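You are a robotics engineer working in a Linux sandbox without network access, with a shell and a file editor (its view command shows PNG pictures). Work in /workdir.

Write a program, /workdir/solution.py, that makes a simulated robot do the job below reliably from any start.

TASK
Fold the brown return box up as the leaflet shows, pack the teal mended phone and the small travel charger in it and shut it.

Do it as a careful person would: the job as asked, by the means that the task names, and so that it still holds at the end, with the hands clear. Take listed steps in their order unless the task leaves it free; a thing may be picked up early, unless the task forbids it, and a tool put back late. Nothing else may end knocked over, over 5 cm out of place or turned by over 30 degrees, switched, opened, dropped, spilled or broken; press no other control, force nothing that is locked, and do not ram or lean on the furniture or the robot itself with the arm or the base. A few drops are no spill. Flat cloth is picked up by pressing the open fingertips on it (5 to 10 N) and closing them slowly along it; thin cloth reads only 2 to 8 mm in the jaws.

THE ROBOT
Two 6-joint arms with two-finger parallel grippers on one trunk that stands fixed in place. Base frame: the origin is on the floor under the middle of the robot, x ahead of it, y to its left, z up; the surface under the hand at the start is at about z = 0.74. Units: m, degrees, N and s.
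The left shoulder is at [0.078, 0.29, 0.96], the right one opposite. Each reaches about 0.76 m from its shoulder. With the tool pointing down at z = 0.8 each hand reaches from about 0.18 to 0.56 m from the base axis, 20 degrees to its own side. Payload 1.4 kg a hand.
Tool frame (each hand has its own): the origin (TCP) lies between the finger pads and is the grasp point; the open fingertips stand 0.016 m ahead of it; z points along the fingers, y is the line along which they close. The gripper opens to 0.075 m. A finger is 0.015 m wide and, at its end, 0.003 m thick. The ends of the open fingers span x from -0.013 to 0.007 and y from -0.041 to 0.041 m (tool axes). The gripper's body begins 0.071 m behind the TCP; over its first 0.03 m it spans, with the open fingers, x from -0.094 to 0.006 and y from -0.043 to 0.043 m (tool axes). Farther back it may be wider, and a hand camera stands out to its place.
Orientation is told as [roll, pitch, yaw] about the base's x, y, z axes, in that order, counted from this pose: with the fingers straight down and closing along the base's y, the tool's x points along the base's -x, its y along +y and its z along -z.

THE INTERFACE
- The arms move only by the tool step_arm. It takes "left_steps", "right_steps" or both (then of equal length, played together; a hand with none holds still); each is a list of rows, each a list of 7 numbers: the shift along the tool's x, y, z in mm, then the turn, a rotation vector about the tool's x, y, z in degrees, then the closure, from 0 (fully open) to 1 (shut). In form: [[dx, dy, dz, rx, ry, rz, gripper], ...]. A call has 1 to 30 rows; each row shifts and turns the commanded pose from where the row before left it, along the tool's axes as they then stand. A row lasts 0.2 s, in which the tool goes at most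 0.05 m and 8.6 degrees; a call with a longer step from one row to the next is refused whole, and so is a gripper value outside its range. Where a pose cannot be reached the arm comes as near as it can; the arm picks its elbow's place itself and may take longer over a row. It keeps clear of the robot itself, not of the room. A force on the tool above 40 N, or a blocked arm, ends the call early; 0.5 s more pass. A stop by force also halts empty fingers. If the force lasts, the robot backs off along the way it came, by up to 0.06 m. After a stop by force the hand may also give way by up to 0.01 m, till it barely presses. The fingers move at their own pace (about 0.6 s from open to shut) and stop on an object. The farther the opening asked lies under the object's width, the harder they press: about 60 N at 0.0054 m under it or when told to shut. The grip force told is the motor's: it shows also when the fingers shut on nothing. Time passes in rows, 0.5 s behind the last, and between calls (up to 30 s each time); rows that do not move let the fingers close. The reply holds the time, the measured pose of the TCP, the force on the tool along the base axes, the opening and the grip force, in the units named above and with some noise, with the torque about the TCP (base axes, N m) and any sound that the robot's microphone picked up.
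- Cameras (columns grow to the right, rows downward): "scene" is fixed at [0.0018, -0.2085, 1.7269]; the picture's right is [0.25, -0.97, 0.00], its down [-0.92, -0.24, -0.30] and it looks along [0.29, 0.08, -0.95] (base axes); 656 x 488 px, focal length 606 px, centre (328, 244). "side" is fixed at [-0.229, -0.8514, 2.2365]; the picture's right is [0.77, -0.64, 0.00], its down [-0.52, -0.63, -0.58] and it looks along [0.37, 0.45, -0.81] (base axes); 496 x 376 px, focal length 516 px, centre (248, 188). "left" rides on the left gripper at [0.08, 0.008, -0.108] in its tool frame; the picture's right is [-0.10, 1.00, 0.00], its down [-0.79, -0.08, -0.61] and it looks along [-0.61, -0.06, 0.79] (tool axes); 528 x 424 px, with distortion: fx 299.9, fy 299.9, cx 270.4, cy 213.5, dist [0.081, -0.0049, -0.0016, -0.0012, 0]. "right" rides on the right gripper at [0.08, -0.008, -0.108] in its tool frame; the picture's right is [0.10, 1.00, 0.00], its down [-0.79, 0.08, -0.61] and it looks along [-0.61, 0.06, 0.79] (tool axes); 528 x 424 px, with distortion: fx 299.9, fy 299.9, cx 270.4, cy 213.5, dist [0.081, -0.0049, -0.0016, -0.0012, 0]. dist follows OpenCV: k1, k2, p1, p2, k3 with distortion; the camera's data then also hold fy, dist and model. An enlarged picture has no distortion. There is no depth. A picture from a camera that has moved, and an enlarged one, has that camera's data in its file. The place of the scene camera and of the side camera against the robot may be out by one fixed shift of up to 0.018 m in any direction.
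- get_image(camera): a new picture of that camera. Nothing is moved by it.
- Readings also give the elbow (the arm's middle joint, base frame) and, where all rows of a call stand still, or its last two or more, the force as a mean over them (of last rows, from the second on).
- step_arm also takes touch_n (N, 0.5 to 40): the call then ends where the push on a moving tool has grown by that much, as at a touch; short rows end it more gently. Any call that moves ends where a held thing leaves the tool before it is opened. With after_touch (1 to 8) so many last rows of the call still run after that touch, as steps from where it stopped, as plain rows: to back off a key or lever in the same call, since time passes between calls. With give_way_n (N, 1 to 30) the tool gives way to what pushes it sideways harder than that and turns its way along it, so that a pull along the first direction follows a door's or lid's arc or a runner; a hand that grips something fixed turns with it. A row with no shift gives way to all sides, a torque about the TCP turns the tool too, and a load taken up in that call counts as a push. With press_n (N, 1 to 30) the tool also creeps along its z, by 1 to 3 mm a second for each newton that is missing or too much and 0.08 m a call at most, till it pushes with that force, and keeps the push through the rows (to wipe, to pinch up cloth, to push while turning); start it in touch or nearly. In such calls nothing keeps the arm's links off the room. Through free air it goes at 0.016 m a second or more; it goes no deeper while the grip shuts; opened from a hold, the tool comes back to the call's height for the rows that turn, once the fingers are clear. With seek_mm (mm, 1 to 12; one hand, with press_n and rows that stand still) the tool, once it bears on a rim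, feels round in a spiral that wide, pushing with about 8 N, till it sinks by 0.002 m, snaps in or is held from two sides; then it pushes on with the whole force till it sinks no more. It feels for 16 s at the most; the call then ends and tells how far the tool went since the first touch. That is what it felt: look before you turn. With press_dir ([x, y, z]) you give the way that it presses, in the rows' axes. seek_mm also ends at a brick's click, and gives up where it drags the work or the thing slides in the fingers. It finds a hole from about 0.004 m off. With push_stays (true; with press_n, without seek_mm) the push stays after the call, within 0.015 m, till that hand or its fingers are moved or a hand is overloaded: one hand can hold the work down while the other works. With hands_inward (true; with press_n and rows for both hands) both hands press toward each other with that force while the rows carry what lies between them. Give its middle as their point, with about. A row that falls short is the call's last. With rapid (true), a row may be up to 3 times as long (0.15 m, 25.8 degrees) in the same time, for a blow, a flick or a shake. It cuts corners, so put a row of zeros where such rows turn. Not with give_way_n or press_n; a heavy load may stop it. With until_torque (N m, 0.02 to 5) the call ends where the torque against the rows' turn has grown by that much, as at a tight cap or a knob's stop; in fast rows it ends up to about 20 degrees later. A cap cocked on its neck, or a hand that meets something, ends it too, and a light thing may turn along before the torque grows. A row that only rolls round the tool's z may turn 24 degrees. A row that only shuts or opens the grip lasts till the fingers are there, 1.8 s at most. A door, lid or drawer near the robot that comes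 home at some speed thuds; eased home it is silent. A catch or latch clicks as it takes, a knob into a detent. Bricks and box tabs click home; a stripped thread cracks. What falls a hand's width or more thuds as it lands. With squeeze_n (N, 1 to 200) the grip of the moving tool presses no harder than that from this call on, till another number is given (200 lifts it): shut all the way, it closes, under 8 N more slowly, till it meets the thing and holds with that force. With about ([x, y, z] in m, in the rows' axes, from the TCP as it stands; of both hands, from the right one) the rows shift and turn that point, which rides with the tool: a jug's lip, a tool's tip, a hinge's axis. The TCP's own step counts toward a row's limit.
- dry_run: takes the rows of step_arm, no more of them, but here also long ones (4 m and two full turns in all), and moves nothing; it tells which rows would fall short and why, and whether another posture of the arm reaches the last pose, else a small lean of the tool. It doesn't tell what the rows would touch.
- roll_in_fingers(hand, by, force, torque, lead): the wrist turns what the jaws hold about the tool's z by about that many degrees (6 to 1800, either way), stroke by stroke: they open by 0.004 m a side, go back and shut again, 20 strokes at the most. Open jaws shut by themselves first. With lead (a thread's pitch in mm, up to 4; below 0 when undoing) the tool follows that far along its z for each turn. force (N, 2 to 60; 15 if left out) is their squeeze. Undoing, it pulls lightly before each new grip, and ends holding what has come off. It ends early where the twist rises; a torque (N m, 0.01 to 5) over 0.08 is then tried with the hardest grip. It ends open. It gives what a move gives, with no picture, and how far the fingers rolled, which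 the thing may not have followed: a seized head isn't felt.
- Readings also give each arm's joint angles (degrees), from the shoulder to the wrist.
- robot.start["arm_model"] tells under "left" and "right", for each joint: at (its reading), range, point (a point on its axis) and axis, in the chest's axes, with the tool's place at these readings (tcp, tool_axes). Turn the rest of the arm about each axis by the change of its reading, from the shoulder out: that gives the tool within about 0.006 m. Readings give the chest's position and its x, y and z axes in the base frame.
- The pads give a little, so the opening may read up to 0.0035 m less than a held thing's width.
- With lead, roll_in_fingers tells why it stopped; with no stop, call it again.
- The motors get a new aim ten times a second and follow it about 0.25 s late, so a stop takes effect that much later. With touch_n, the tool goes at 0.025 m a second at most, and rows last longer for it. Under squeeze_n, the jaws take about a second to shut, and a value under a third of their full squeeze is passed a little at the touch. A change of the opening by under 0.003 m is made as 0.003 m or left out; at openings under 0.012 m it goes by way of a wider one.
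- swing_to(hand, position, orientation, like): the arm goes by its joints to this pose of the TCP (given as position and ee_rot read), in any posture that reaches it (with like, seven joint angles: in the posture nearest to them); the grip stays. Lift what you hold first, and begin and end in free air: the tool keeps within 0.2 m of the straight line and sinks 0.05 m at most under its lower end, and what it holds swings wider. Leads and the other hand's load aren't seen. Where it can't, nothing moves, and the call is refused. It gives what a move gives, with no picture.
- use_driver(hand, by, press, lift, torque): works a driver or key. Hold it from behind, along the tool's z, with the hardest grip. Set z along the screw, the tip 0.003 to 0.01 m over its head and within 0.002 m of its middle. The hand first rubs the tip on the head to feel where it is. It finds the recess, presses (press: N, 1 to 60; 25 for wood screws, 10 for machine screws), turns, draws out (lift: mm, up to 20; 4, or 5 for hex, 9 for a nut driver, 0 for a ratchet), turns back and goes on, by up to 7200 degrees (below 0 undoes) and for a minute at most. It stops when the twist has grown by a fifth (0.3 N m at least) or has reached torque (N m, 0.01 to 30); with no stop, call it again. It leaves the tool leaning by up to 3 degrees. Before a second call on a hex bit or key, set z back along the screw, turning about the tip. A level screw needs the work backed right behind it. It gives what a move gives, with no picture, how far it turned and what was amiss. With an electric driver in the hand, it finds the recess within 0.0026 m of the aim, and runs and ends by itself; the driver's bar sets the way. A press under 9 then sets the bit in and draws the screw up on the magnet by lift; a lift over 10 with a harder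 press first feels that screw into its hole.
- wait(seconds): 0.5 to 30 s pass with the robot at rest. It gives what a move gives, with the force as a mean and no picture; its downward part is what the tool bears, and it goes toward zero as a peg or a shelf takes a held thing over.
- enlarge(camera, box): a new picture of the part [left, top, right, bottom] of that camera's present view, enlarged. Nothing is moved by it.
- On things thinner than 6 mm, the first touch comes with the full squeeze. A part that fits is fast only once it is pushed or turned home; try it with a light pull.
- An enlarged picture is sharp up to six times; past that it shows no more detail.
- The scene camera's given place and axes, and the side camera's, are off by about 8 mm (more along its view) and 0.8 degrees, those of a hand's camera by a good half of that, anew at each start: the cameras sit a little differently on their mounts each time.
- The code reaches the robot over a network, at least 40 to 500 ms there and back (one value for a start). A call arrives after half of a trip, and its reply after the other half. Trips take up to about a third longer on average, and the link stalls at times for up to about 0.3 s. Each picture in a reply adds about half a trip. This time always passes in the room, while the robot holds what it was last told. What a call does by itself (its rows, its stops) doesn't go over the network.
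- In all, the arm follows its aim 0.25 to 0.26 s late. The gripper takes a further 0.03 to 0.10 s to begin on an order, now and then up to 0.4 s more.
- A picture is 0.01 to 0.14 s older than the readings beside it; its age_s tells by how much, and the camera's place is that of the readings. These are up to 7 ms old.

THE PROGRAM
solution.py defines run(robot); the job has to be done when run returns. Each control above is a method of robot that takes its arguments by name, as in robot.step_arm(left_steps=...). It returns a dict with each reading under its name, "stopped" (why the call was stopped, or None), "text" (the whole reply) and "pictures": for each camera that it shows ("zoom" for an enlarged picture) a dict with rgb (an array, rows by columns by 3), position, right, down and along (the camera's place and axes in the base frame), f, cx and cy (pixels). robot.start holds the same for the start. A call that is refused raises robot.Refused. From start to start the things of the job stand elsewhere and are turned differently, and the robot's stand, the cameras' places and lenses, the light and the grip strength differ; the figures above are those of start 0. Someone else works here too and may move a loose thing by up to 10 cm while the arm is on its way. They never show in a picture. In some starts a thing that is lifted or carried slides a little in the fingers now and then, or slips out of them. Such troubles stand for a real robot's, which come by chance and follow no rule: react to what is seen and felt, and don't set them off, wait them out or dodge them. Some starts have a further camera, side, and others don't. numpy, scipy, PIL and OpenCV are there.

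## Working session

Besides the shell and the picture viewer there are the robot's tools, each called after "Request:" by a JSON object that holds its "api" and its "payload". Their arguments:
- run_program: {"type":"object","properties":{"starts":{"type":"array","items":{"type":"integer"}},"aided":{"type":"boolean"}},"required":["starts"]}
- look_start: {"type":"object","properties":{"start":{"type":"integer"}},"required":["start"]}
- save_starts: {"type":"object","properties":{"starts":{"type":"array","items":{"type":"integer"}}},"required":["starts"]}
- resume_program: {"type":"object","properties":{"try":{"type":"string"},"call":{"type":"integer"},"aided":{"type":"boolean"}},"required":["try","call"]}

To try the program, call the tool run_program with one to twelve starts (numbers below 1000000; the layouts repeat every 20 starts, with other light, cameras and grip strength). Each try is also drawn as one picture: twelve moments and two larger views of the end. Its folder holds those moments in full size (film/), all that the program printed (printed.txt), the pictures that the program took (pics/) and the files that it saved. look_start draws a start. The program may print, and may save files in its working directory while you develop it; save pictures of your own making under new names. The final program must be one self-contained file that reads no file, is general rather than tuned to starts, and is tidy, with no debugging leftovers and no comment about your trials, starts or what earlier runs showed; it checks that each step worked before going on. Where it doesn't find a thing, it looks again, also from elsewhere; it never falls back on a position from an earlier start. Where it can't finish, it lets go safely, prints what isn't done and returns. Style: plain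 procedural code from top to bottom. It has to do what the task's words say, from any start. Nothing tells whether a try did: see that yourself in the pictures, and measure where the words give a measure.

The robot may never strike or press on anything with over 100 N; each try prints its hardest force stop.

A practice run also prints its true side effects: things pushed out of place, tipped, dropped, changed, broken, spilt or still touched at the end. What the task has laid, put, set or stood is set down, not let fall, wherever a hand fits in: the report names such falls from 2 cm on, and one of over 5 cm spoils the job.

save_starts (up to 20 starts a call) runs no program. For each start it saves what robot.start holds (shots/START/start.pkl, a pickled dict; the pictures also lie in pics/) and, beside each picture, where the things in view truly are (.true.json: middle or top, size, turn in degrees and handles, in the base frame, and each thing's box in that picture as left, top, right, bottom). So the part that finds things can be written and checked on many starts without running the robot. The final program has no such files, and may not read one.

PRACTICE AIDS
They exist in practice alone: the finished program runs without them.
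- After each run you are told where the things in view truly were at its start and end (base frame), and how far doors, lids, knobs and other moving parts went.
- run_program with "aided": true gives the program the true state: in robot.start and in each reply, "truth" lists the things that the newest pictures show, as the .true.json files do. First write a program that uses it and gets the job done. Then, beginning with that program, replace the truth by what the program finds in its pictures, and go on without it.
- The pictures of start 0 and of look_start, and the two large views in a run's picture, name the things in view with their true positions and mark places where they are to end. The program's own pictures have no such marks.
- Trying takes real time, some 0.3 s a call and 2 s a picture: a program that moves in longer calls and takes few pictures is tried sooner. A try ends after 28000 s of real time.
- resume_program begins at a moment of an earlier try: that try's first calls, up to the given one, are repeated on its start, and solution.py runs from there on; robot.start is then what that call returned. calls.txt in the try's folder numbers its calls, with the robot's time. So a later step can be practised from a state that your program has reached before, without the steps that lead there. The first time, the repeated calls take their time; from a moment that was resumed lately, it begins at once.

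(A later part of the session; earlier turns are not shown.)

Request:
{"api": "resume_program", "payload": {"try": "006_start6", "call": 34}}

```text
start 6: the program ran to its end; ended at 99 s after 42 calls; force stops 0; side effects: none; picture: runs/007_start6/film.png
truly, at the start (base frame, m): brown return box middle [0.405, 0.143, 0.747], turned -92.0 degrees; teal mended phone middle [0.484, -0.181, 0.754], turned -107.0 degrees; brown return box inside top [0.407, 0.143, 0.749], turned -92.0 degrees; small travel charger middle [0.29, -0.237, 0.757], turned 96.0 degrees; brown return box left front ear middle [0.327, 0.247, 0.747], turned to -0.0 degrees (shut 90.0, open 0.0); brown return box left side middle [0.409, 0.244, 0.747], turned to -0.0 degrees (shut 90.0, open 0.0); brown return box inner wall middle [0.278, 0.148, 0.747], turned to 0.0 degrees (shut 90.0, open 0.0); brown return box left back ear middle [0.489, 0.241, 0.747], turned to 0.0 degrees (shut 90.0, open 0.0); brown return box wall top middle [0.301, 0.147, 0.747], turned to 0.0 degrees (shut 90.0, open 0.0); brown return box front wall middle [0.324, 0.146, 0.747], turned to -0.0 degrees (shut 90.0, open 0.0)
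truly, at the end (base frame, m): brown return box middle [0.405, 0.143, 0.747], turned -92.0 degrees; teal mended phone middle [0.484, -0.181, 0.754], turned -107.0 degrees; brown return box inside top [0.407, 0.143, 0.749], turned -92.0 degrees; small travel charger middle [0.29, -0.237, 0.757], turned 96.0 degrees; brown return box front wall middle [0.324, 0.146, 0.747], turned to -0.0 degrees (shut 90.0, open 0.0); brown return box wall top middle [0.301, 0.147, 0.747], turned to 0.0 degrees (shut 90.0, open 0.0); brown return box right side middle [0.401, 0.042, 0.747], turned to 0.0 degrees (shut 90.0, open 0.0); brown return box inner wall middle [0.278, 0.148, 0.747], turned to 0.0 degrees (shut 90.0, open 0.0); brown return box back wall middle [0.486, 0.14, 0.747], turned to 0.0 degrees (shut 90.0, open 0.0); brown return box left side middle [0.409, 0.244, 0.747], turned to -0.0 degrees (shut 90.0, open 0.0); brown return box right front ear middle [0.318, 0.046, 0.747], turned to -0.0 degrees (shut 90.0, open 0.0); brown return box left front ear middle [0.327, 0.247, 0.747], turned to -0.0 degrees (shut 90.0, open 0.0); brown return box right back ear middle [0.481, 0.039, 0.747], turned to 0.0 degrees (shut 90.0, open 0.0); brown return box left back ear middle [0.489, 0.241, 0.747], turned to 0.0 degrees (shut 90.0, open 0.0); brown return box lid middle [0.562, 0.137, 0.747], turned to 0.0 degrees (shut 90.0, open 0.0); brown return box right lid wing middle [0.561, 0.046, 0.747], turned to 0.0 degrees (shut 90.0, open 0.0)
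truly, parts that move: brown return box left front ear turns from 90 (shut) to 0 (open) degrees: -0 at the start, -0 to -0 on the way, -0 at the end; brown return box left side turns from 90 (shut) to 0 (open) degrees: -0 at the start, -0 to -0 on the way, -0 at the end; brown return box inner wall turns from 90 (shut) to 0 (open) degrees: 0 at the start, 0 to 0 on the way, 0 at the end; brown return box left back ear turns from 90 (shut) to 0 (open) degrees: 0 at the start, 0 to 0 on the way, 0 at the end; brown return box wall top turns from 90 (shut) to 0 (open) degrees: 0 at the start, 0 to 0 on the way, 0 at the end; brown return box front wall turns from 90 (shut) to 0 (open) degrees: -0 at the start, -0 to -0 on the way, -0 at the end; brown return box right front ear turns from 90 (shut) to 0 (open) degrees: -0 at the start, -0 to -0 on the way, -0 at the end; brown return box right side turns from 90 (shut) to 0 (open) degrees: 0 at the start, 0 to 0 on the way, 0 at the end
-1.75 -1.75] q [-2.01 -1.83 -2.54 -2.19 -2.22 -2.44] 73.2
step aim [-1.5 -1.5 -1.5 -1.5 -1.5 -1.5] q [-1.78 -1.88 -2.12 -2.27 -2.18 -2.05] 74.0
step aim [-1.25 -1.25 -1.25 -1.25 -1.25 -1.25] q [-1.71 -1.82 -2.16 -1.77 -2.16 -1.75] 74.9
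step aim [-1. -1. -1. -1. -1. -1.] q [-1.37 -1.79 -1.52 -1.69 -1.89 -1.32] 75.8
step aim [-0.75 -0.75 -0.75 -0.75 -0.75 -0.75] q [-1.14 -1.8  -1.44 -1.41 -1.57 -1.16] 76.6
step aim [-0.5 -0.5 -0.5 -0.5 -0.5 -0.5] q [-0.88 -1.63 -1.13 -1.14 -1.54 -1.17] 77.5
step aim [-0.25 -0.25 -0.25 -0.25 -0.25 -0.25] q [-0.56 -1.49 -0.6  -1.13 -0.92 -0.87] 78.4
step aim [0. 0. 0. 0. 0. 0.] q [-0.47 -1.23 -0.36 -0.93 -0.85 -0.54] 79.2
step aim [0.25 0.25 0.25 0.25 0.25 0.25] q [-0.1  -0.88 -0.28 -0.52 -0.65 -0.36] 80.1
step aim [0.5 0.5 0.5 0.5 0.5 0.5] q [ 0.2  -0.34 -0.13  0.01 -0.24  0.03] 80.9
step aim [0.75 0.75 0.75 0.75 0.75 0.75] q [ 0.58 -0.14 -0.15  0.34  0.06  0.45] 81.7
step aim [1. 1. 1. 1. 1. 1.] q [0.6  0.29 0.02 0.47 0.16 0.52] 82.5
step aim [1.25 1.25 1.25 1.25 1.25 1.25] q [0.97 0.4  0.48 0.64 0.48 0.52] 83.4
step aim [1.5 1.5 1.5 1.5 1.5 1.5] q [1.02 0.34 0.94 0.7  0.6  0.84] 84.2
step aim [1.75 1.75 1.75 1.75 1.75 1.75] q [1.37 1.07 0.88 1.19 0.92 1.33] 85.0
step aim [2. 2. 2. 2. 2. 2.] q [1.71 1.07 1.42 1.52 1.16 1.31] 85.9
step aim [1.5 1.5 1.5 1.5 1.5 1.5] q [1.41 1.07 1.45 1.58 1.2  1.31] 86.7
step aim [1.25 1.25 1.25 1.25 1.25 1.25] q [1.34 0.99 1.52 1.49 1.15 1.25] 87.5
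step aim [1. 1. 1. 1. 1. 1.] q [1.33 1.01 1.48 1.52 1.15 1.24] 88.5
step aim [0.75 0.75 0.75 0.75 0.75 0.75] q [1.28 1.01 1.43 1.44 1.22 1.29] 89.3
step aim [0.5 0.5 0.5 0.5 0.5 0.5] q [0.8  1.02 1.35 1.07 1.13 1.12] 90.1
step aim [0.25 0.25 0.25 0.25 0.25 0.25] q [0.81 1.06 1.3  0.82 1.1  0.84] 91.0
step aim [0. 0. 0. 0. 0. 0.] q [0.36 0.97 0.8  0.73 0.59 0.76] 91.9
step aim [-0.25 -0.25 -0.25 -0.25 -0.25 -0.25] q [0.1  0.9  0.85 0.18 0.39 0.24] 92.7
step aim [-0.5 -0.5 -0.5 -0.5 -0.5 -0.5] q [-0.11  0.69  0.49  0.02  0.13 -0.12] 93.5
step aim [-0.75 -0.75 -0.75 -0.75 -0.75 -0.75] q [-0.35  0.66  0.02 -0.   -0.22 -0.2 ] 94.3
step aim [-1. -1. -1. -1. -1. -1.] q [-0.45  0.44 -0.24 -0.3  -0.26 -0.35] 95.2
step aim [-1.25 -1.25 -1.25 -1.25 -1.25 -1.25] q [-0.88  0.24 -0.46 -0.49 -0.64 -0.91] 96.0
step aim [-1.5 -1.5 -1.5 -1.5 -1.5 -1.5] q [-0.93  0.08 -0.74 -0.69 -0.71 -0.91] 96.8
step aim [-1.75 -1.75 -1.75 -1.75 -1.75 -1.75] q [-1.32 -0.16 -1.19 -0.78 -1.19 -1.4 ] 97.7
step aim [-2. -2. -2. -2. -2. -2.] q [-1.43 -0.58 -1.32 -1.33 -1.14 -1.32] 98.5
```

```bash
cd /workdir; cat $(ls -d runs/* | tail -1)/printed.txt | sed 's/aim \[\s*\(\S*\).*\] q/aim \1 q/' | head -24
```

```text
go aim -0.53 q [-0.44  0.42 -0.37  0.8   0.15  0.27] 63.4
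hold aim -0.53 q [-0.5   0.38 -0.32  0.28  0.13 -0.56] 64.2
hold aim -0.53 q [-0.51  0.4  -0.37  0.31  0.12 -0.57] 65.1
hold aim -0.53 q [-0.51  0.4  -0.37  0.31  0.12 -0.57] 65.9
3 aim 3. q [2.69 2.07 2.64 2.35 2.09 2.18] 67.0
hold aim 3. q [2.66 2.28 2.65 2.8  2.35 2.32] 67.9
hold aim 3. q [2.66 2.28 2.65 2.8  2.35 2.32] 68.7
-3 aim -3. q [-2.78 -1.91 -2.68 -2.2  -1.76 -2.04] 69.9
hold aim -3. q [-2.79 -1.89 -2.71 -2.28 -2.28 -2.47] 70.8
hold aim -3. q [-2.81 -1.89 -2.74 -2.25 -2.29 -2.49] 71.6
step aim -2. q [-2.42 -1.92 -2.68 -2.18 -2.22 -2.42] 72.4
step aim -1.75 q [-2.01 -1.83 -2.54 -2.19 -2.22 -2.44] 73.2
step aim -1.5 q [-1.78 -1.88 -2.12 -2.27 -2.18 -2.05] 74.0
step aim -1.25 q [-1.71 -1.82 -2.16 -1.77 -2.16 -1.75] 74.9
step aim -1. q [-1.37 -1.79 -1.52 -1.69 -1.89 -1.32] 75.8
step aim -0.75 q [-1.14 -1.8  -1.44 -1.41 -1.57 -1.16] 76.6
step aim -0.5 q [-0.88 -1.63 -1.13 -1.14 -1.54 -1.17] 77.5
step aim -0.25 q [-0.56 -1.49 -0.6  -1.13 -0.92 -0.87] 78.4
step aim 0. q [-0.47 -1.23 -0.36 -0.93 -0.85 -0.54] 79.2
step aim 0.25 q [-0.1  -0.88 -0.28 -0.52 -0.65 -0.36] 80.1
step aim 0.5 q [ 0.2  -0.34 -0.13  0.01 -0.24  0.03] 80.9
step aim 0.75 q [ 0.58 -0.14 -0.15  0.34  0.06  0.45] 81.7
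step aim 1. q [0.6  0.29 0.02 0.47 0.16 0.52] 82.5
step aim 1.25 q [0.97 0.4  0.48 0.64 0.48 0.52] 83.4
```

```bash
cd /workdir; ls; ls src runs w; cat mk.sh; cat src/a_core.py
```

```text
__pycache__
mk.sh
pics
runs
shots
solution.py
src
start0
w
runs:
002_start4
003_start4
004_start0
004_start15
004_start6
005_start4
006_start6
007_start6

src:
a_core.py
b_see.py
dev.py
e_cal.py
x.py

w:
a.png
b.png
base.py
cal.pkl
e1.py
geo.py
kin.py
m.png
mont.py
rect.png
rect.py
sc0.png
sc12.png
sc16.png
sc4.png
sc8.png
t1.py
t10.py
t11.py
t2.py
t3.py
t4.py
t5.py
t6.py
t7.py
t8.py
t9.py
#!/bin/bash
cd /workdir/src; cat "$@" > ../solution.py; python3 -m py_compile ../solution.py
import cv2
import numpy as np
from scipy.optimize import least_squares
from scipy.spatial.transform import Rotation

HANDS = ("left", "right")
DEG = np.pi / 180
UP = np.array([0.0, 0.0, 1.0])
BOARD_Z = 0.746          # the top of the work board; the calibration ties both arms to this plane
CARD = 0.0028            # thickness of the card

S = {}                   # all that the program has learnt so far


class GiveUp(Exception):
    pass


# ---------------------------------------------------------------- poses

def rx(a):
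    c, s = np.cos(a), np.sin(a)
    return np.array([[1, 0, 0], [0, c, -s], [0, s, c]])


def ry(a):
    c, s = np.cos(a), np.sin(a)
    return np.array([[c, 0, s], [0, 1, 0], [-s, 0, c]])


def rz(a):
    c, s = np.cos(a), np.sin(a)
    return np.array([[c, -s, 0], [s, c, 0], [0, 0, 1]])


def rot(v):
    return cv2.Rodrigues(np.asarray(v, float))[0]


def rotvec(R):
    return Rotation.from_matrix(R).as_rotvec()


def frame(R=np.eye(3), p=(0, 0, 0)):
    T = np.eye(4)
    T[:3, :3] = R
    T[:3, 3] = p
    return T


def inv(T):
    return frame(T[:3, :3].T, -T[:3, :3].T @ T[:3, 3])


def nudge(x):
    return frame(rot(x[3:]), x[:3])


def carry(T, X):
    return np.asarray(X) @ T[:3, :3].T + T[:3, 3]


def shifted(T, d):
    return frame(T[:3, :3], T[:3, 3] + d)


def unit(v):
    return np.asarray(v, float) / np.linalg.norm(v)


def norm(v):
    return float(np.linalg.norm(v))


def wrap(a):
    return (a + np.pi) % (2 * np.pi) - np.pi


def yaw_of(T):
    return np.arctan2(T[1, 0], T[0, 0])


def between(A, B, t):
    return frame(A[:3, :3] @ rot(t * rotvec(A[:3, :3].T @ B[:3, :3])), A[:3, 3] + t * (B[:3, 3] - A[:3, 3]))


def tool(fingers, camera_side):
    """Tool axes with the fingers along one direction and the hand camera toward another."""
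    z = unit(fingers)
    x = unit(np.asarray(camera_side, float) - z * (z @ camera_side))
    return np.stack([x, np.cross(z, x), z], 1)


# ---------------------------------------------------------------- the arms

ARM_FOOT = {"left": np.array([0.06, 0.3, 0.96]), "right": np.array([0.06, -0.3, 0.96])}
SHOULDER, UPPER_ARM, FOREARM, FOREARM_BEND, WRIST = 0.02, 0.264, 0.2522, 13.76 * DEG, 0.074
TCP = np.array([0.044, 0, 0.1663])                       # from the wrist's middle, tool axes
TIP = frame(p=(0, 0, 0.016))                             # the fingertips, from the TCP
POINT_DOWN = np.diag([-1.0, 1.0, -1.0])
LOWEST = np.array([-120, -30, 22, -86, -84, -115]) * DEG
HIGHEST = np.array([120, 110, 165, 86, 84, 115]) * DEG
STIFFNESS = np.array([80, 80, 80, 10, 10, 10.0])         # N m / rad
FRICTION = np.array([0.35, 1.2, 0.85, 0.7, 0.7, 0.6]) * DEG   # how far a joint trails its aim
BACKLASH = np.array([0.18, 0.07, 0.05, 0.0, 0.07, 0.1]) * DEG


def links(hand, q):
    """Shoulder, elbow, the wrist's two joints and the TCP's pose at the joint angles q."""
    A = rz(q[0])
    shoulder = ARM_FOOT[hand] + A[:, 0] * SHOULDER
    elbow = shoulder + A @ ry(q[1])[:, 2] * UPPER_ARM
    pitch = elbow + A @ ry(q[1] + q[2] - FOREARM_BEND)[:, 2] * FOREARM
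    B = A @ ry(q[1] + q[2] + q[3])
    wrist = pitch + B[:, 2] * WRIST
    R = B @ rx(q[4]) @ rz(q[5])
    return shoulder, elbow, pitch, wrist, frame(R, wrist + R @ TCP)


def forward(hand, q):
    return links(hand, q)[4]


def inverse(hand, T):
    W = T[:3, 3] - T[:3, :3] @ TCP - ARM_FOOT[hand]
    turn = np.arctan2(W[1], W[0])
    W, R = rz(-turn) @ W, rz(-turn) @ T[:3, :3]
    pitch = np.arctan2(R[0, 2], R[2, 2]) % (2 * np.pi)
    M = ry(-pitch) @ R
    x, z = W[0] - SHOULDER - WRIST * np.sin(pitch), W[2] - WRIST * np.cos(pitch)
    bend = np.arccos(np.clip((x * x + z * z - UPPER_ARM ** 2 - FOREARM ** 2) / (2 * UPPER_ARM * FOREARM), -1, 1))
    lift = np.arctan2(x, z) - np.arctan2(FOREARM * np.sin(bend), UPPER_ARM + FOREARM * np.cos(bend))
    bend += FOREARM_BEND
    return np.array([turn, lift, bend, pitch - lift - bend, np.arctan2(-M[1, 2], M[2, 2]), np.arctan2(-M[0, 1], M[0, 0])])


def foot_error(hand, fix):
    foot = frame(p=ARM_FOOT[hand])
    return foot @ nudge(fix[6:12]) @ inv(foot)


def true_tip(hand, q, side=0.0, fix=None):
    """Where the fingertips truly are at these motor angles; side tells where each joint sits in its play."""
    fix = S[hand]["fix"] if fix is None else fix
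    return foot_error(hand, fix) @ forward(hand, q + fix[:6] - BACKLASH * side) @ TIP


def joints_for(hand, T):
    fix = S[hand]["fix"]
    return inverse(hand, inv(foot_error(hand, fix)) @ T @ inv(TIP)) - fix[:6]


def slack(hand, T):
    """How far, in degrees, the nearest joint stays from its end at this pose."""
    q = joints_for(hand, T)
    return min((q - LOWEST).min(), (HIGHEST - q).min()) / DEG


def play_side(hand):
    return np.tanh((S[hand]["aim"] - S[hand]["q"]) / (0.2 * DEG))


def tip(hand):
    return true_tip(hand, S[hand]["q"], play_side(hand))


def tip_jacobian(hand, q):
    p = true_tip(hand, q)[:3, 3]
    return np.stack([true_tip(hand, q + e * 1e-5)[:3, 3] - p for e in np.eye(6)], 1) / 1e-5


def read_pose(reply, hand):
    R = Rotation.from_euler("xyz", reply[hand + "_ee_rot"], degrees=True).as_matrix() @ POINT_DOWN
    return frame(R, reply[hand + "_position"])


def note(reply):
    S["reply"] = reply
    for hand in HANDS:
        S[hand]["q"] = inverse(hand, read_pose(reply, hand))
        S[hand]["width"] = reply[hand + "_width"]
        if any(key.startswith(hand + " hand out of reach") for key in reply):
            S[hand]["astray"] = True


def swing(hand, T):
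    """A free move to an absolute pose, after which the arm's aim is known exactly."""
    q = joints_for(hand, T)
    pose = forward(hand, q)
    angles = Rotation.from_matrix(pose[:3, :3] @ POINT_DOWN).as_euler("xyz", degrees=True)
    note(S["robot"].swing_to(hand=hand, position=pose[:3, 3].tolist(), orientation=angles.tolist()))
    S[hand].update(aim=q, goal=T, astray=False, load=np.zeros(6))


def send(aims, grips=None, **options):
    """Play lists of joint aims, one row each, or more where a row would be too long."""
    count = max(len(a) for a in aims.values())
    rows = {hand: [] for hand in aims}
    for i in range(count):
        ends = {hand: a[min(i, len(a) - 1)] for hand, a in aims.items()}
        steps = [inv(forward(hand, S[hand]["aim"])) @ forward(hand, q) for hand, q in ends.items()]
        parts = int(max(max(norm(D[:3, 3]) / 0.045, norm(rotvec(D[:3, :3])) / (7.8 * DEG)) for D in steps)) + 1
        for hand, q in ends.items():
            if grips and hand in grips:
                S[hand]["grip"] = grips[hand][min(i, len(grips[hand]) - 1)]
            poses = [forward(hand, a) for a in np.linspace(S[hand]["aim"], q, parts + 1)]
            for A, B in zip(poses, poses[1:]):
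                D = inv(A) @ B
                rows[hand].append([*(D[:3, 3] * 1000).tolist(), *(rotvec(D[:3, :3]) / DEG).tolist(), float(S[hand]["grip"])])
            S[hand]["aim"] = q
    for i in range(0, len(next(iter(rows.values()))), 30):
        reply = S["robot"].step_arm(**{hand + "_steps": r[i:i + 30] for hand, r in rows.items()}, **options)
        note(reply)
        if reply["stopped"] or any(S[hand]["astray"] for hand in aims):
            print("!!", reply["stopped"], {k: v for k, v in reply.items() if "out of reach" in k})


def aims_along(hand, poses, forces=None):
    """Joint aims that lead the soft, rubbing joints through these poses while the tips push with these forces."""
    arm = S[hand]
    side = np.clip((arm["aim"] - arm["q"] - arm["load"]) / FRICTION, -1, 1)
    last, aims = arm["q"], []
    for i, T in enumerate(poses):
        q = joints_for(hand, T)
        arm["load"] = np.zeros(6) if forces is None else tip_jacobian(hand, q).T @ forces[i] / STIFFNESS
        side = np.clip(side + (q - last) / (0.12 * DEG), -1, 1)
        aims.append(np.clip(q + (FRICTION + BACKLASH) * side + arm["load"], LOWEST - DEG, HIGHEST + DEG))
        last = q
    arm["goal"] = poses[-1]
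    return aims


def line(A, B, pace=0.02):
    turn = norm(rotvec(A[:3, :3].T @ B[:3, :3]))
    n = int(max(norm(B[:3, 3] - A[:3, 3]) / pace, turn / (7 * DEG))) + 1
    return [between(A, B, (i + 1) / n) for i in range(n)]


def route(hand, stations, pace=0.02):
    poses, last = [], tip(hand)
    for T in stations:
        poses += line(last, T, pace)
        last = T
    return poses


def follow(hand, poses, forces=None, grip=None):
    send({hand: aims_along(hand, poses, forces)}, None if grip is None else {hand: [grip]})


def settle(hand, T=None, within=0.0008, tries=5):
    """Correct the aim until the fingertips rest at T."""
    arm = S[hand]
    T = arm["goal"] = arm["goal"] if T is None else T
    for _ in range(tries):
        if norm(tip(hand)[:3, 3] - T[:3, 3]) < within:
            return True
        error = joints_for(hand, T) + BACKLASH * play_side(hand) - arm["q"]
        lead = (arm["aim"] - arm["q"] - arm["load"]) * np.sign(error)
        lead = np.sign(error) * np.maximum(lead, 0.75 * FRICTION)
        off = np.abs(error) > np.array([0.06, 0.07, 0.08, 0.15, 0.15, 0.5]) * DEG
        rest = 0.5 * (arm["aim"] - arm["q"] - arm["load"])
        send({hand: [arm["q"] + arm["load"] + np.where(off, lead + error, rest)]})
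    return norm(tip(hand)[:3, 3] - T[:3, 3]) < within


def go(hand, *stations, pace=0.03, grip=None, within=None):
    follow(hand, route(hand, stations, pace), grip=grip)
    if within:
        settle(hand, within=within)


def push(hand, force, rows=3):
    """Push with the fingertips from where they are."""
    arm = S[hand]
    load = tip_jacobian(hand, arm["q"]).T @ force / STIFFNESS
    aim = arm["q"] + load + FRICTION * np.clip(load / (0.5 * DEG), -1, 1)
    arm["load"] = load
    send({hand: list(np.linspace(arm["aim"], aim, rows + 1)[1:])})


def set_grip(hand, closure, rows=3, **options):
    send({hand: [S[hand]["aim"]] * rows}, {hand: [closure]}, **options)


def begin(robot):
    S.clear()
    S["robot"] = robot
    for hand in HANDS:
        S[hand] = dict(fix=FIX_GUESS.copy(), grip=0.0, astray=False, load=np.zeros(6), views=[], apexes=[])
    note(robot.start)
    for hand in HANDS:
        S[hand]["aim"] = S[hand]["q"]
        S[hand]["mount"] = inv(read_pose(robot.start, hand) @ TIP) @ camera_frame(robot.start["pictures"][hand])
```

```bash
cd /workdir; cat src/b_see.py; cat src/e_cal.py src/dev.py src/x.py
```

```text
# ---------------------------------------------------------------- the blank (mm; u to its right, v toward the lid)

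HALF_OUTLINE = [
    (27.5, -145.3), (30.5, -148.3), (60.5, -148.3), (63, -145.3), (75.8, -145.3), (78.7, -107.7), (79, -102),
    (83.3, -102), (83.3, -68), (82, -62), (82.5, -59), (84.8, -59), (84.8, -109.3), (109.3, -109.3), (119, -89.5),
    (119, -59), (121, -59), (121, 59), (119, 59), (119, 85), (109, 105), (85, 105), (85, 59), (82, 59), (82, 102),
    (78.3, 102), (78.3, 107.3), (83.5, 108.2), (88.3, 111.3), (96.3, 119.5), (102.5, 129), (108.4, 141),
    (108.4, 195.5), (78.3, 208), (78.3, 215), (72.3, 215.5), (60.5, 245.3)]
OUTLINE = np.array(HALF_OUTLINE + [(-u, v) for u, v in HALF_OUTLINE[::-1]]) / 1000


def edge_samples(polygon, step, shortest):
    """Points along a polygon's longer edges, with the outward normals."""
    turn = np.sign(cv2.contourArea(polygon.astype(np.float32), True))
    points, normals = [], []
    for a, b in zip(polygon, np.roll(polygon, -1, 0)):
        length = norm(b - a)
        if length >= shortest:
            n = max(1, int((length - 0.003) / step))
            for t in (np.arange(n) + 0.5) / n:
                points.append(a + (b - a) * (0.0015 + t * (length - 0.003)) / length)
                normals.append(turn * np.array([b[1] - a[1], a[0] - b[0]]) / length)
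    return np.array(points), np.array(normals)


def lying(x, y, yaw):
    return frame(rz(yaw), (x, y, BOARD_Z + CARD / 2))


# ---------------------------------------------------------------- cameras

def camera_frame(picture):
    u, _, v = np.linalg.svd(np.stack([picture["right"], picture["down"], picture["along"]], 1))
    return frame(u @ v, picture["position"])


def pixels(picture, X):
    """Where points given in the camera's own axes fall in the picture."""
    depth = np.maximum(X[..., 2], 1e-3)
    x, y = X[..., 0] / depth, X[..., 1] / depth
    if picture.get("dist") is not None:
        k1, k2, p1, p2, k3 = picture["dist"]
        r2 = np.minimum(x * x + y * y, 4)
        k = 1 + r2 * (k1 + r2 * (k2 + r2 * k3))
        x, y = x * k + 2 * p1 * x * y + p2 * (r2 + 2 * x * x), y * k + p1 * (r2 + 2 * y * y) + 2 * p2 * x * y
    return np.stack([picture["cx"] + picture["f"] * x, picture["cy"] + picture.get("fy", picture["f"]) * y], -1)


def project(picture, X):
    return pixels(picture, carry(inv(picture["pose"]), X))


def hand_camera(hand, q, side, fix=None):
    fix = S[hand]["fix"] if fix is None else fix
    return true_tip(hand, q, side, fix) @ S[hand]["mount"] @ nudge(fix[12:18])


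def look(camera):
    picture = dict(S["robot"].get_image(camera=camera)["pictures"][camera])
    if camera in HANDS:
        picture.update(hand=camera, q=S[camera]["q"], side=play_side(camera), width=S[camera]["width"])
        picture["pose"] = hand_camera(camera, picture["q"], picture["side"])
    else:
        picture["pose"] = camera_frame(picture) @ nudge(S.get("scene_fix", np.zeros(6)))
    picture["hidden"] = robot_mask(picture)
    return picture


def look_closely(points):
    """An enlarged part of the scene camera's view that holds these points."""
    view = S["scene"]
    spots = project(view, points)
    middle, half = (spots.max(0) + spots.min(0)) / 2, (spots.max(0) - spots.min(0)) / 2 + 8
    size = np.array(view["rgb"].shape[1::-1])
    half = size * np.clip((half / size).max(), 1 / 12, 0.5)
    middle = np.clip(middle, half, size - half)
    box = [int(v) for v in (*(middle - half), *(middle + half))]
    picture = dict(S["robot"].enlarge(camera="scene", box=box)["pictures"]["zoom"])
    picture["pose"] = camera_frame(picture) @ nudge(S.get("scene_fix", np.zeros(6)))
    picture["hidden"] = robot_mask(picture)
    return picture


def corners(xs, ys, zs):
    return np.array([(x, y, z) for x in xs for y in ys for z in zs]) / 1000


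def hand_shapes(width):
    """Convex pieces of a gripper, in the axes of its fingertips."""
    shapes = []
    for s in (-1, 1):
        half = width * 500
        cuts = [corners((back, 7), (s * half, s * (half + thick)), (-depth,))
                for depth, back, thick in ((0, -6, 2.5), (29, -32, 8), (52, -55, 18), (77, -98, 28), (90, -98, 28))]
        shapes += [np.vstack(pair) for pair in zip(cuts, cuts[1:])]
    return shapes + [corners((-98, 10), (-48 - width * 100, 48 + width * 100), (-82, -112))]


def arm_shapes(hand):
    """Convex pieces of a whole arm as it stands, in the base frame."""
    T = tip(hand)
    shapes = [carry(T, s) for s in hand_shapes(S[hand]["width"])]
    shapes += [carry(T, corners((-80, -8), (-36, 36), (-110, -165))), carry(T, corners((-20, 80), (-2, 18), (-117, -133))),
               carry(T, corners((72, 112), (-20, 24), (-106, -146)))]
    joints = links(hand, S[hand]["q"])[:4]
    ball = np.vstack([corners((-577, 577), (-577, 577), (-577, 577)), np.eye(3), -np.eye(3)])
    for a, b, radius in zip(joints, joints[1:], (0.06, 0.055, 0.065)):
        shapes.append(np.vstack([a + ball * radius, b + ball * radius]))
    return shapes


def robot_mask(picture):
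    """The part of a picture that the robot may cover."""
    mask = np.zeros(picture["rgb"].shape[:2], np.uint8)
    for hand in HANDS:
        shapes = arm_shapes(hand)
        for shape in shapes[:9] if picture.get("hand") == hand else shapes:
            X = carry(inv(picture["pose"]), shape)
            if (X[:, 2] > 0.01).sum() > 2:
                spots = np.clip(pixels(picture, X[X[:, 2] > 0.01]), -5000, 5000)
                cv2.fillConvexPoly(mask, cv2.convexHull(spots.astype(np.int32)), 1)
    grow = 9 if S.get("calibrated") else 31
    return cv2.dilate(mask, np.ones((grow, grow), np.uint8)) > 0


def sample(image, spots):
    spots = spots.astype(np.float32)
    return cv2.remap(image, spots[..., 0], spots[..., 1], cv2.INTER_LINEAR, borderValue=(np.nan,) * 3)


def brownness(picture):
    rgb = cv2.GaussianBlur(picture["rgb"].astype(np.float32), (0, 0), 0.7)
    return rgb[..., 0] - rgb[..., 2]


def steepest_fall(image, spots, normals, reach):
    """How far along each normal the image falls most steeply, and by how much."""
    steps = np.arange(-reach - 1, reach + 1.01, 0.5)
    profile = sample(image, spots[:, None] + steps[None, :, None] * normals[:, None])
    fall = profile[:, :-4] - profile[:, 4:]
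    seen = np.isfinite(fall[:, fall.shape[1] // 2])
    fall = np.nan_to_num(fall)
    i, k = np.arange(len(fall)), np.clip(fall.argmax(1), 1, fall.shape[1] - 2)
    a, b, c = fall[i, k - 1], fall[i, k], fall[i, k + 1]
    return steps[2:-2][k] + 0.5 * np.clip(0.5 * (a - c) / np.minimum(a - 2 * b + c, -1e-6), -1, 1), b * seen


def from_above(picture, image, xs, ys, z):
    """The image as a map of the plane at height z: rows along x, columns along y."""
    x, y = np.meshgrid(xs, ys, indexing="ij")
    X = carry(inv(picture["pose"]), np.stack([x, y, np.full_like(x, z)], -1))
    spots = pixels(picture, X)
    spots[X[..., 2] < 0.02] = -9
    return sample(image, spots)


def warmth(picture):
    rgb = cv2.GaussianBlur(picture["rgb"].astype(np.float32), (0, 0), 0.8)
    return (rgb[..., 0] - rgb[..., 2]) / (rgb[..., 0] + rgb[..., 2] + 10)


def search_blank(picture):
    """The best match of the blank's outline on the table, and how clearly it stands out."""
    cell, half = 0.005, 56
    xs, ys = np.arange(-0.1, 1.0, cell), np.arange(-0.5, 0.75, cell)
    image = warmth(picture)
    image[picture["hidden"]] = np.nan
    view = from_above(picture, image, xs, ys, BOARD_Z + CARD)
    known = np.isfinite(view).astype(np.float32)
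    view = np.nan_to_num(view)
    best = (-1, None)
    for yaw in np.arange(0, 360, 5) * DEG:
        inside = np.zeros((2 * half + 1,) * 2, np.uint8)
        cv2.fillPoly(inside, [np.int32(((OUTLINE @ rz(yaw)[:2, :2].T)[:, ::-1] / cell + half) * 16)], 1, shift=4)
        around = cv2.dilate(inside, np.ones((9, 9), np.uint8)) - inside
        rim = inside - cv2.erode(inside, np.ones((9, 9), np.uint8))
        means = []
        for part in (rim, around):
            part = (part / part.sum()).astype(np.float32)
            share = cv2.matchTemplate(known, part, cv2.TM_CCORR)
            means.append(cv2.matchTemplate(view, part, cv2.TM_CCORR) / np.maximum(share, 0.01))
        score = (means[0] - means[1]) * np.sqrt(np.clip(share, 0, 1)) * (share > 0.4)
        i, j = np.unravel_index(score.argmax(), score.shape)
        if score[i, j] > best[0]:
            best = (score[i, j], lying(xs[i + half], ys[j + half], yaw))
    return best


def fit_blank(picture, guess, reaches=(30, 20, 10, 5, 3, 3)):
    """The flat blank's pose in the camera's axes, by its outline, with the weight that it deserves."""
    points, normals = edge_samples(OUTLINE, 0.003, 0.008)
    keep = (np.abs(np.abs(points[:, 0]) - 0.0835) > 0.0035) | (np.abs(points[:, 1]) > 0.11)
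    points, normals = points[keep], np.c_[normals[keep], np.zeros(keep.sum())]
    image = brownness(picture)
    image[picture["hidden"]] = np.nan
    first = pose = inv(picture["pose"]) @ guess
    for reach in reaches:
        facing = ((inv(pose)[:2, 3] - points) * normals[:, :2]).sum(1) > 0
        X = np.c_[points, np.where(facing, -CARD / 2, CARD / 2)]
        spots = pixels(picture, carry(pose, X))
        along = pixels(picture, carry(pose, X + np.cross(UP, normals) * 0.001)) - spots
        across = along[:, ::-1] * (1, -1) / np.maximum(np.linalg.norm(along, axis=1), 1e-9)[:, None]
        across *= np.sign((across * (pixels(picture, carry(pose, X + normals * 0.001)) - spots)).sum(1))[:, None]
        offset, fall = steepest_fall(image, spots, across, reach)
        good = (fall > 8) & (carry(pose, X)[:, 2] > 0.02)
        if good.sum() < 40:
            return None
        X, across, found = X[good], across[good], (spots + offset[:, None] * across)[good]
        for _ in range(4):
            misses = [((pixels(picture, carry(pose @ nudge(x), X)) - found) * across).sum(1)
                      for x in np.vstack([np.zeros(6), np.eye(6) * 1e-5])]
            miss, J = misses[0], (np.array(misses[1:]) - misses[0]).T / 1e-5
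            weight = 1 / (1 + (miss / max(0.5, reach / 6)) ** 2) ** (2 if reach < 8 else 1)
            H = J.T @ (J * weight[:, None])
            prior = np.diag([1e3, 1e3, 1e3, 1e3, 1e3, 1e2]) * reach ** 2
            moved = inv(first) @ pose
            pull = prior @ np.r_[moved[:3, 3], rotvec(moved[:3, :3])]
            pose = pose @ nudge(-np.linalg.solve(H + prior, J.T @ (weight * miss) + pull))
    close = np.abs(miss) < 1
    if close.sum() < 50 or close.mean() < 0.7:
        return None
    return pose, np.linalg.inv(H + np.eye(6))


def find_apexes(picture):
    """The corners of the two open fingertips, where they show against the card."""
    image = brownness(picture)
    card = np.percentile(image, 90)
    found = []
    for s in (-1, 1):
        T = inv(S[picture["hand"]]["mount"])
        guess = pixels(picture, carry(T, np.array([APEX * (1, s, 1), APEX * (1, s, 1) + (0, s * 0.0044, -0.024)])))
        x, y = guess[0].astype(int)
        dark = (image[y - 50:y + 60, x - 45:x + 45] < 0.55 * card).astype(np.uint8)
        count, labels = cv2.connectedComponents(cv2.morphologyEx(dark, cv2.MORPH_OPEN, np.ones((4, 4), np.uint8)))
        finger = labels == np.bincount(labels[-1], minlength=count + 1)[1:].argmax() + 1
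        rows, columns = np.nonzero(finger)
        if not len(rows) or not 10 < rows.min() < 90 or finger[rows.min() + 6].sum() > 22:
            return None
        top = np.array([columns[rows <= rows.min() + 1].mean() + x - 45, rows.min() + y - 50.0])
        down = unit(guess[1] - guess[0])
        out = s * np.array([down[1], -down[0]])
        edge = top + np.arange(7, 26)[:, None] * down
        offset, fall = steepest_fall(-image, edge, np.tile(out, (len(edge), 1)), 6)
        slope, side = np.polyfit(np.arange(7, 26), offset, 1)
        end, fall_end = steepest_fall(-image, top + (side - np.arange(2, 4.1))[:, None] * out, np.tile(-down, (3, 1)), 4)
        if fall.min() < 0.2 * card or fall_end.min() < 0.15 * card or abs(slope) > 0.15:
            return None
        found.append(top + side * out - end.mean() * down)
    return np.array(found)


# ---------------------------------------------------------------- calibration

APEX = np.array([0.005, 0.0406, -0.0003])      # outer corner of an open fingertip on the camera's side
# Per arm: joint zeros, shift and tilt of its foot, shift and turn of its camera on the mount.
FIX_GUESS = np.r_[np.zeros(10), -1.0 * DEG, np.zeros(7)]
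FIX_SPREAD = np.r_[np.array([1, 1, 1, 3, 3, 3]) * DEG, [0.005] * 3, np.array([0.2, 0.3, 0.05]) * DEG,
                   [0.006] * 3, [0.4 * DEG] * 3]
SCENE_SPREAD = np.r_[[0.012] * 3, [0.8 * DEG] * 3]
VIEW_NOISE = np.diag(np.r_[[0.0005] * 3, [0.1 * DEG] * 3] ** 2)


def use_view(picture, reaches=(30, 20, 10, 5, 3, 3)):
    """Add a picture of the flat blank to what the calibration goes by."""
    fit = fit_blank(picture, S["box"], reaches)
    if fit is None:
        return False
    hand = picture.get("hand")
    view = dict(seen=fit[0], weight=np.linalg.cholesky(np.linalg.inv(fit[1] + VIEW_NOISE)).T, spell=len(S["spells"]) - 1)
    if hand:
        S[hand]["views"].append(dict(view, q=picture["q"], side=picture["side"]))
        apexes = find_apexes(picture) if picture["width"] > 0.074 else None
        if apexes is not None:
            S[hand]["apexes"].append(apexes)
            S[hand]["lens"] = {k: picture[k] for k in ("f", "fy", "cx", "cy", "dist") if k in picture}
    else:
        S["scene_views"].append(dict(view, pose=camera_frame(picture)))
    return True


def calibrate():
    """Find the errors of both arms and of the cameras, and the blank's places, that explain all views best."""
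    def unpack(x):
        fixes = {hand: FIX_GUESS + FIX_SPREAD * x[18 * i:18 * i + 18] for i, hand in enumerate(HANDS)}
        return fixes, SCENE_SPREAD * x[36:42], [lying(*p) for p in x[42:].reshape(-1, 3) * 0.01]

    def misfit(view, camera, box):
        D = inv(view["seen"]) @ inv(camera) @ box
        return view["weight"] @ np.r_[D[:3, 3], cv2.Rodrigues(D[:3, :3])[0].ravel()]

    def misfits(x):
        fixes, scene, boxes = unpack(x)
        out = [misfit(v, v["pose"] @ nudge(scene), boxes[v["spell"]]) for v in S["scene_views"]]
        for hand in HANDS:
            out += [misfit(v, hand_camera(hand, v["q"], v["side"], fixes[hand]), boxes[v["spell"]]) for v in S[hand]["views"]]
            if S[hand]["apexes"]:
                X = carry(inv(S[hand]["mount"] @ nudge(fixes[hand][12:])), [APEX * (1, -1, 1), APEX])
                out.append((pixels(S[hand]["lens"], X) - np.median(S[hand]["apexes"], 0)).ravel() / 0.4)
        return np.concatenate(out + [x[:42]])

    start = np.r_[S["errors"], np.ravel([(*T[:2, 3], yaw_of(T)) for T in S["spells"]]) * 100]
    result = least_squares(misfits, start, loss="soft_l1", f_scale=2.0, xtol=1e-5, ftol=1e-4, max_nfev=25)
    fixes, S["scene_fix"], S["spells"] = unpack(result.x)
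    S["errors"], S["box"] = result.x[:42], S["spells"][-1]
    S["scene"]["pose"] = camera_frame(S["scene"]) @ nudge(S["scene_fix"])
    for hand in HANDS:
        S[hand]["fix"] = fixes[hand]
    return result.fun


def viewpoint(hand, target, R, distance):
    """The fingertips' pose from which the hand camera has the target just ahead of the fingers."""
    return frame(R, target - R @ (S[hand]["mount"][:3, 3] + distance * unit([-0.48, 0, 0.88])))


def park(hand):
    return frame(tool(-UP, [-1, 0, 0]), (0.22, 0.46 if hand == "left" else -0.46, 0.96))


def survey(hand, plan):
    middle = carry(S["box"], (0, 0.02, 0))
    heading = np.arctan2(*(middle - ARM_FOOT[hand])[1::-1])
    for i, (pitch, roll, turn, distance) in enumerate(plan):
        for extra in range(0, 40, 5):
            R = rz(heading) @ ry(-(pitch + extra) * DEG) @ rx(roll * DEG) @ POINT_DOWN @ rz(turn * DEG)
            T = viewpoint(hand, middle, R, distance)
            if slack(hand, T) > 3: break
        else:
            continue
        a = S[hand]["aim"]; b = joints_for(hand, T)
        n = int(np.abs(b - a).max() / (6 * DEG)) + 1
        send({hand: list(np.linspace(a, b, n + 1)[1:]) + [b] * 2})
        p = look(hand)
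        ok = use_view(p)
        print(hand, i, extra, ok, len(S[hand]["apexes"]), S[hand]["apexes"][-1:] and S[hand]["apexes"][-1].ravel())
        if i == 0: calibrate()


def startup(robot):
    begin(Counted(robot))
    for hand in HANDS:
        swing(hand, park(hand))
    S["scene"] = look("scene")
    score, S["box"] = search_blank(S["scene"])
    print("blank", score, S["box"][:3, 3] * 1000, yaw_of(S["box"]) / DEG)
    S.update(spells=[S["box"]], scene_views=[], errors=np.zeros(42))
    print(use_view(look_closely(carry(S["box"], np.c_[OUTLINE * 1.1, 0 * OUTLINE[:, 0]]))))
    calibrate()
    plan = [(5, 0, 0, .36), (0, 0, 60, .3), (25, 25, 50, .26), (30, 0, 0, .2), (25, -25, -50, .26), (0, 0, -60, .28), (0, 0, 0, .22)]
    for hand in HANDS:
        survey(hand, plan)
        go(hand, shifted(tip(hand), UP * .08), park(hand))
    t = time.process_time()
    r = calibrate()
    S["calibrated"] = True
    print("cal", time.process_time() - t, np.sqrt((r ** 2).mean()), np.abs(r).max(), S["errors"], S["box"][:3, 3] * 1000, yaw_of(S["box"]) / DEG)
    ckpt("cal")


# ---------------------------------------------------------------- development only
import pickle, time, os
np.set_printoptions(suppress=True, precision=1, linewidth=200)


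class Counted:
    def __init__(self, robot, n=0):
        self.robot, self.n, self.start, self.Refused, self.last = robot, n, robot.start, robot.Refused, robot.start

    def __getattr__(self, name):
        def call(**kw):
            self.n += 1
            self.last = getattr(self.robot, name)(**kw)
            return self.last
        return call


def ckpt(name):
    pickle.dump(({k: v for k, v in S.items() if k != "robot"}, S["robot"].n), open(f"ck_{name}.pkl", "wb"))
    print(f"== ckpt {name} call {S['robot'].n} t={S['reply']['time_s']}")


def restore(robot, path):
    state, n = pickle.load(open(path, "rb"))
    S.clear(); S.update(state); S["robot"] = Counted(robot, n)


def truth():
    return {t["name"].replace("brown return box", "").strip() or "box": t for t in S["robot"].last.get("truth", [])}


def tell(label="", *hands):
    t = truth()
    s = label
    for h in hands:
        s += f" {h[0]}tip {carry(inv(S['box']), tip(h)[:3, 3]) * 1000} F {np.array(S['reply'][h + '_wrist_force'])}"
    if "box" in t: s += f" box {t['box']['centre']} {t['box']['yaw']} tilt {t['box']['tilt']}"
    s += " | " + ", ".join(f"{k} {v['now']:.0f}" for k, v in t.items() if "now" in v and abs(v["now"]) > 0.9)
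    snd = {k: v for k, v in S["reply"].items() if "sound" in k or "hear" in k}
    print(s, snd or "")


def keep(name, picture):
    pickle.dump((picture, truth(), {k: S[k] for k in ("box", "angles") if k in S}), open(f"p_{name}.pkl", "wb"))
    cv2.imwrite(f"p_{name}.png", picture["rgb"][..., ::-1])


def snap(name, r=0.15, c=None):
    c = S["box"][:3, 3] if c is None else c
    keep(name, look_closely(c + corners((-r * 700, r * 700), (-r * 700, r * 700), (0, 40))))


def run(robot):
    restore(robot, "/workdir/runs/006_start6/ck_cal.pkl")
    h = "left"
    T = frame(tool((.2, -.2, -1), (-1, 0, 0)), (.38, .15, .85))
    go(h, T)
    q0 = joints_for(h, T)
    np.set_printoptions(precision=2)
    def pr(l): print(l, "aim", (S[h]["aim"] - q0) / DEG, "q", (S[h]["q"] - q0) / DEG, S["reply"]["time_s"])
    pr("go")
    for i in range(3): send({h: [S[h]["aim"]]}); pr("hold")
    for d in (3, -3):
        send({h: [q0 + d * DEG]}); pr(d)
        for i in range(2): send({h: [S[h]["aim"]]}); pr("hold")
    for d in np.r_[np.arange(-2, 2.1, .25), np.arange(1.5, -2.1, -.25)]:
        send({h: [q0 + d * DEG]}); pr("step")
```

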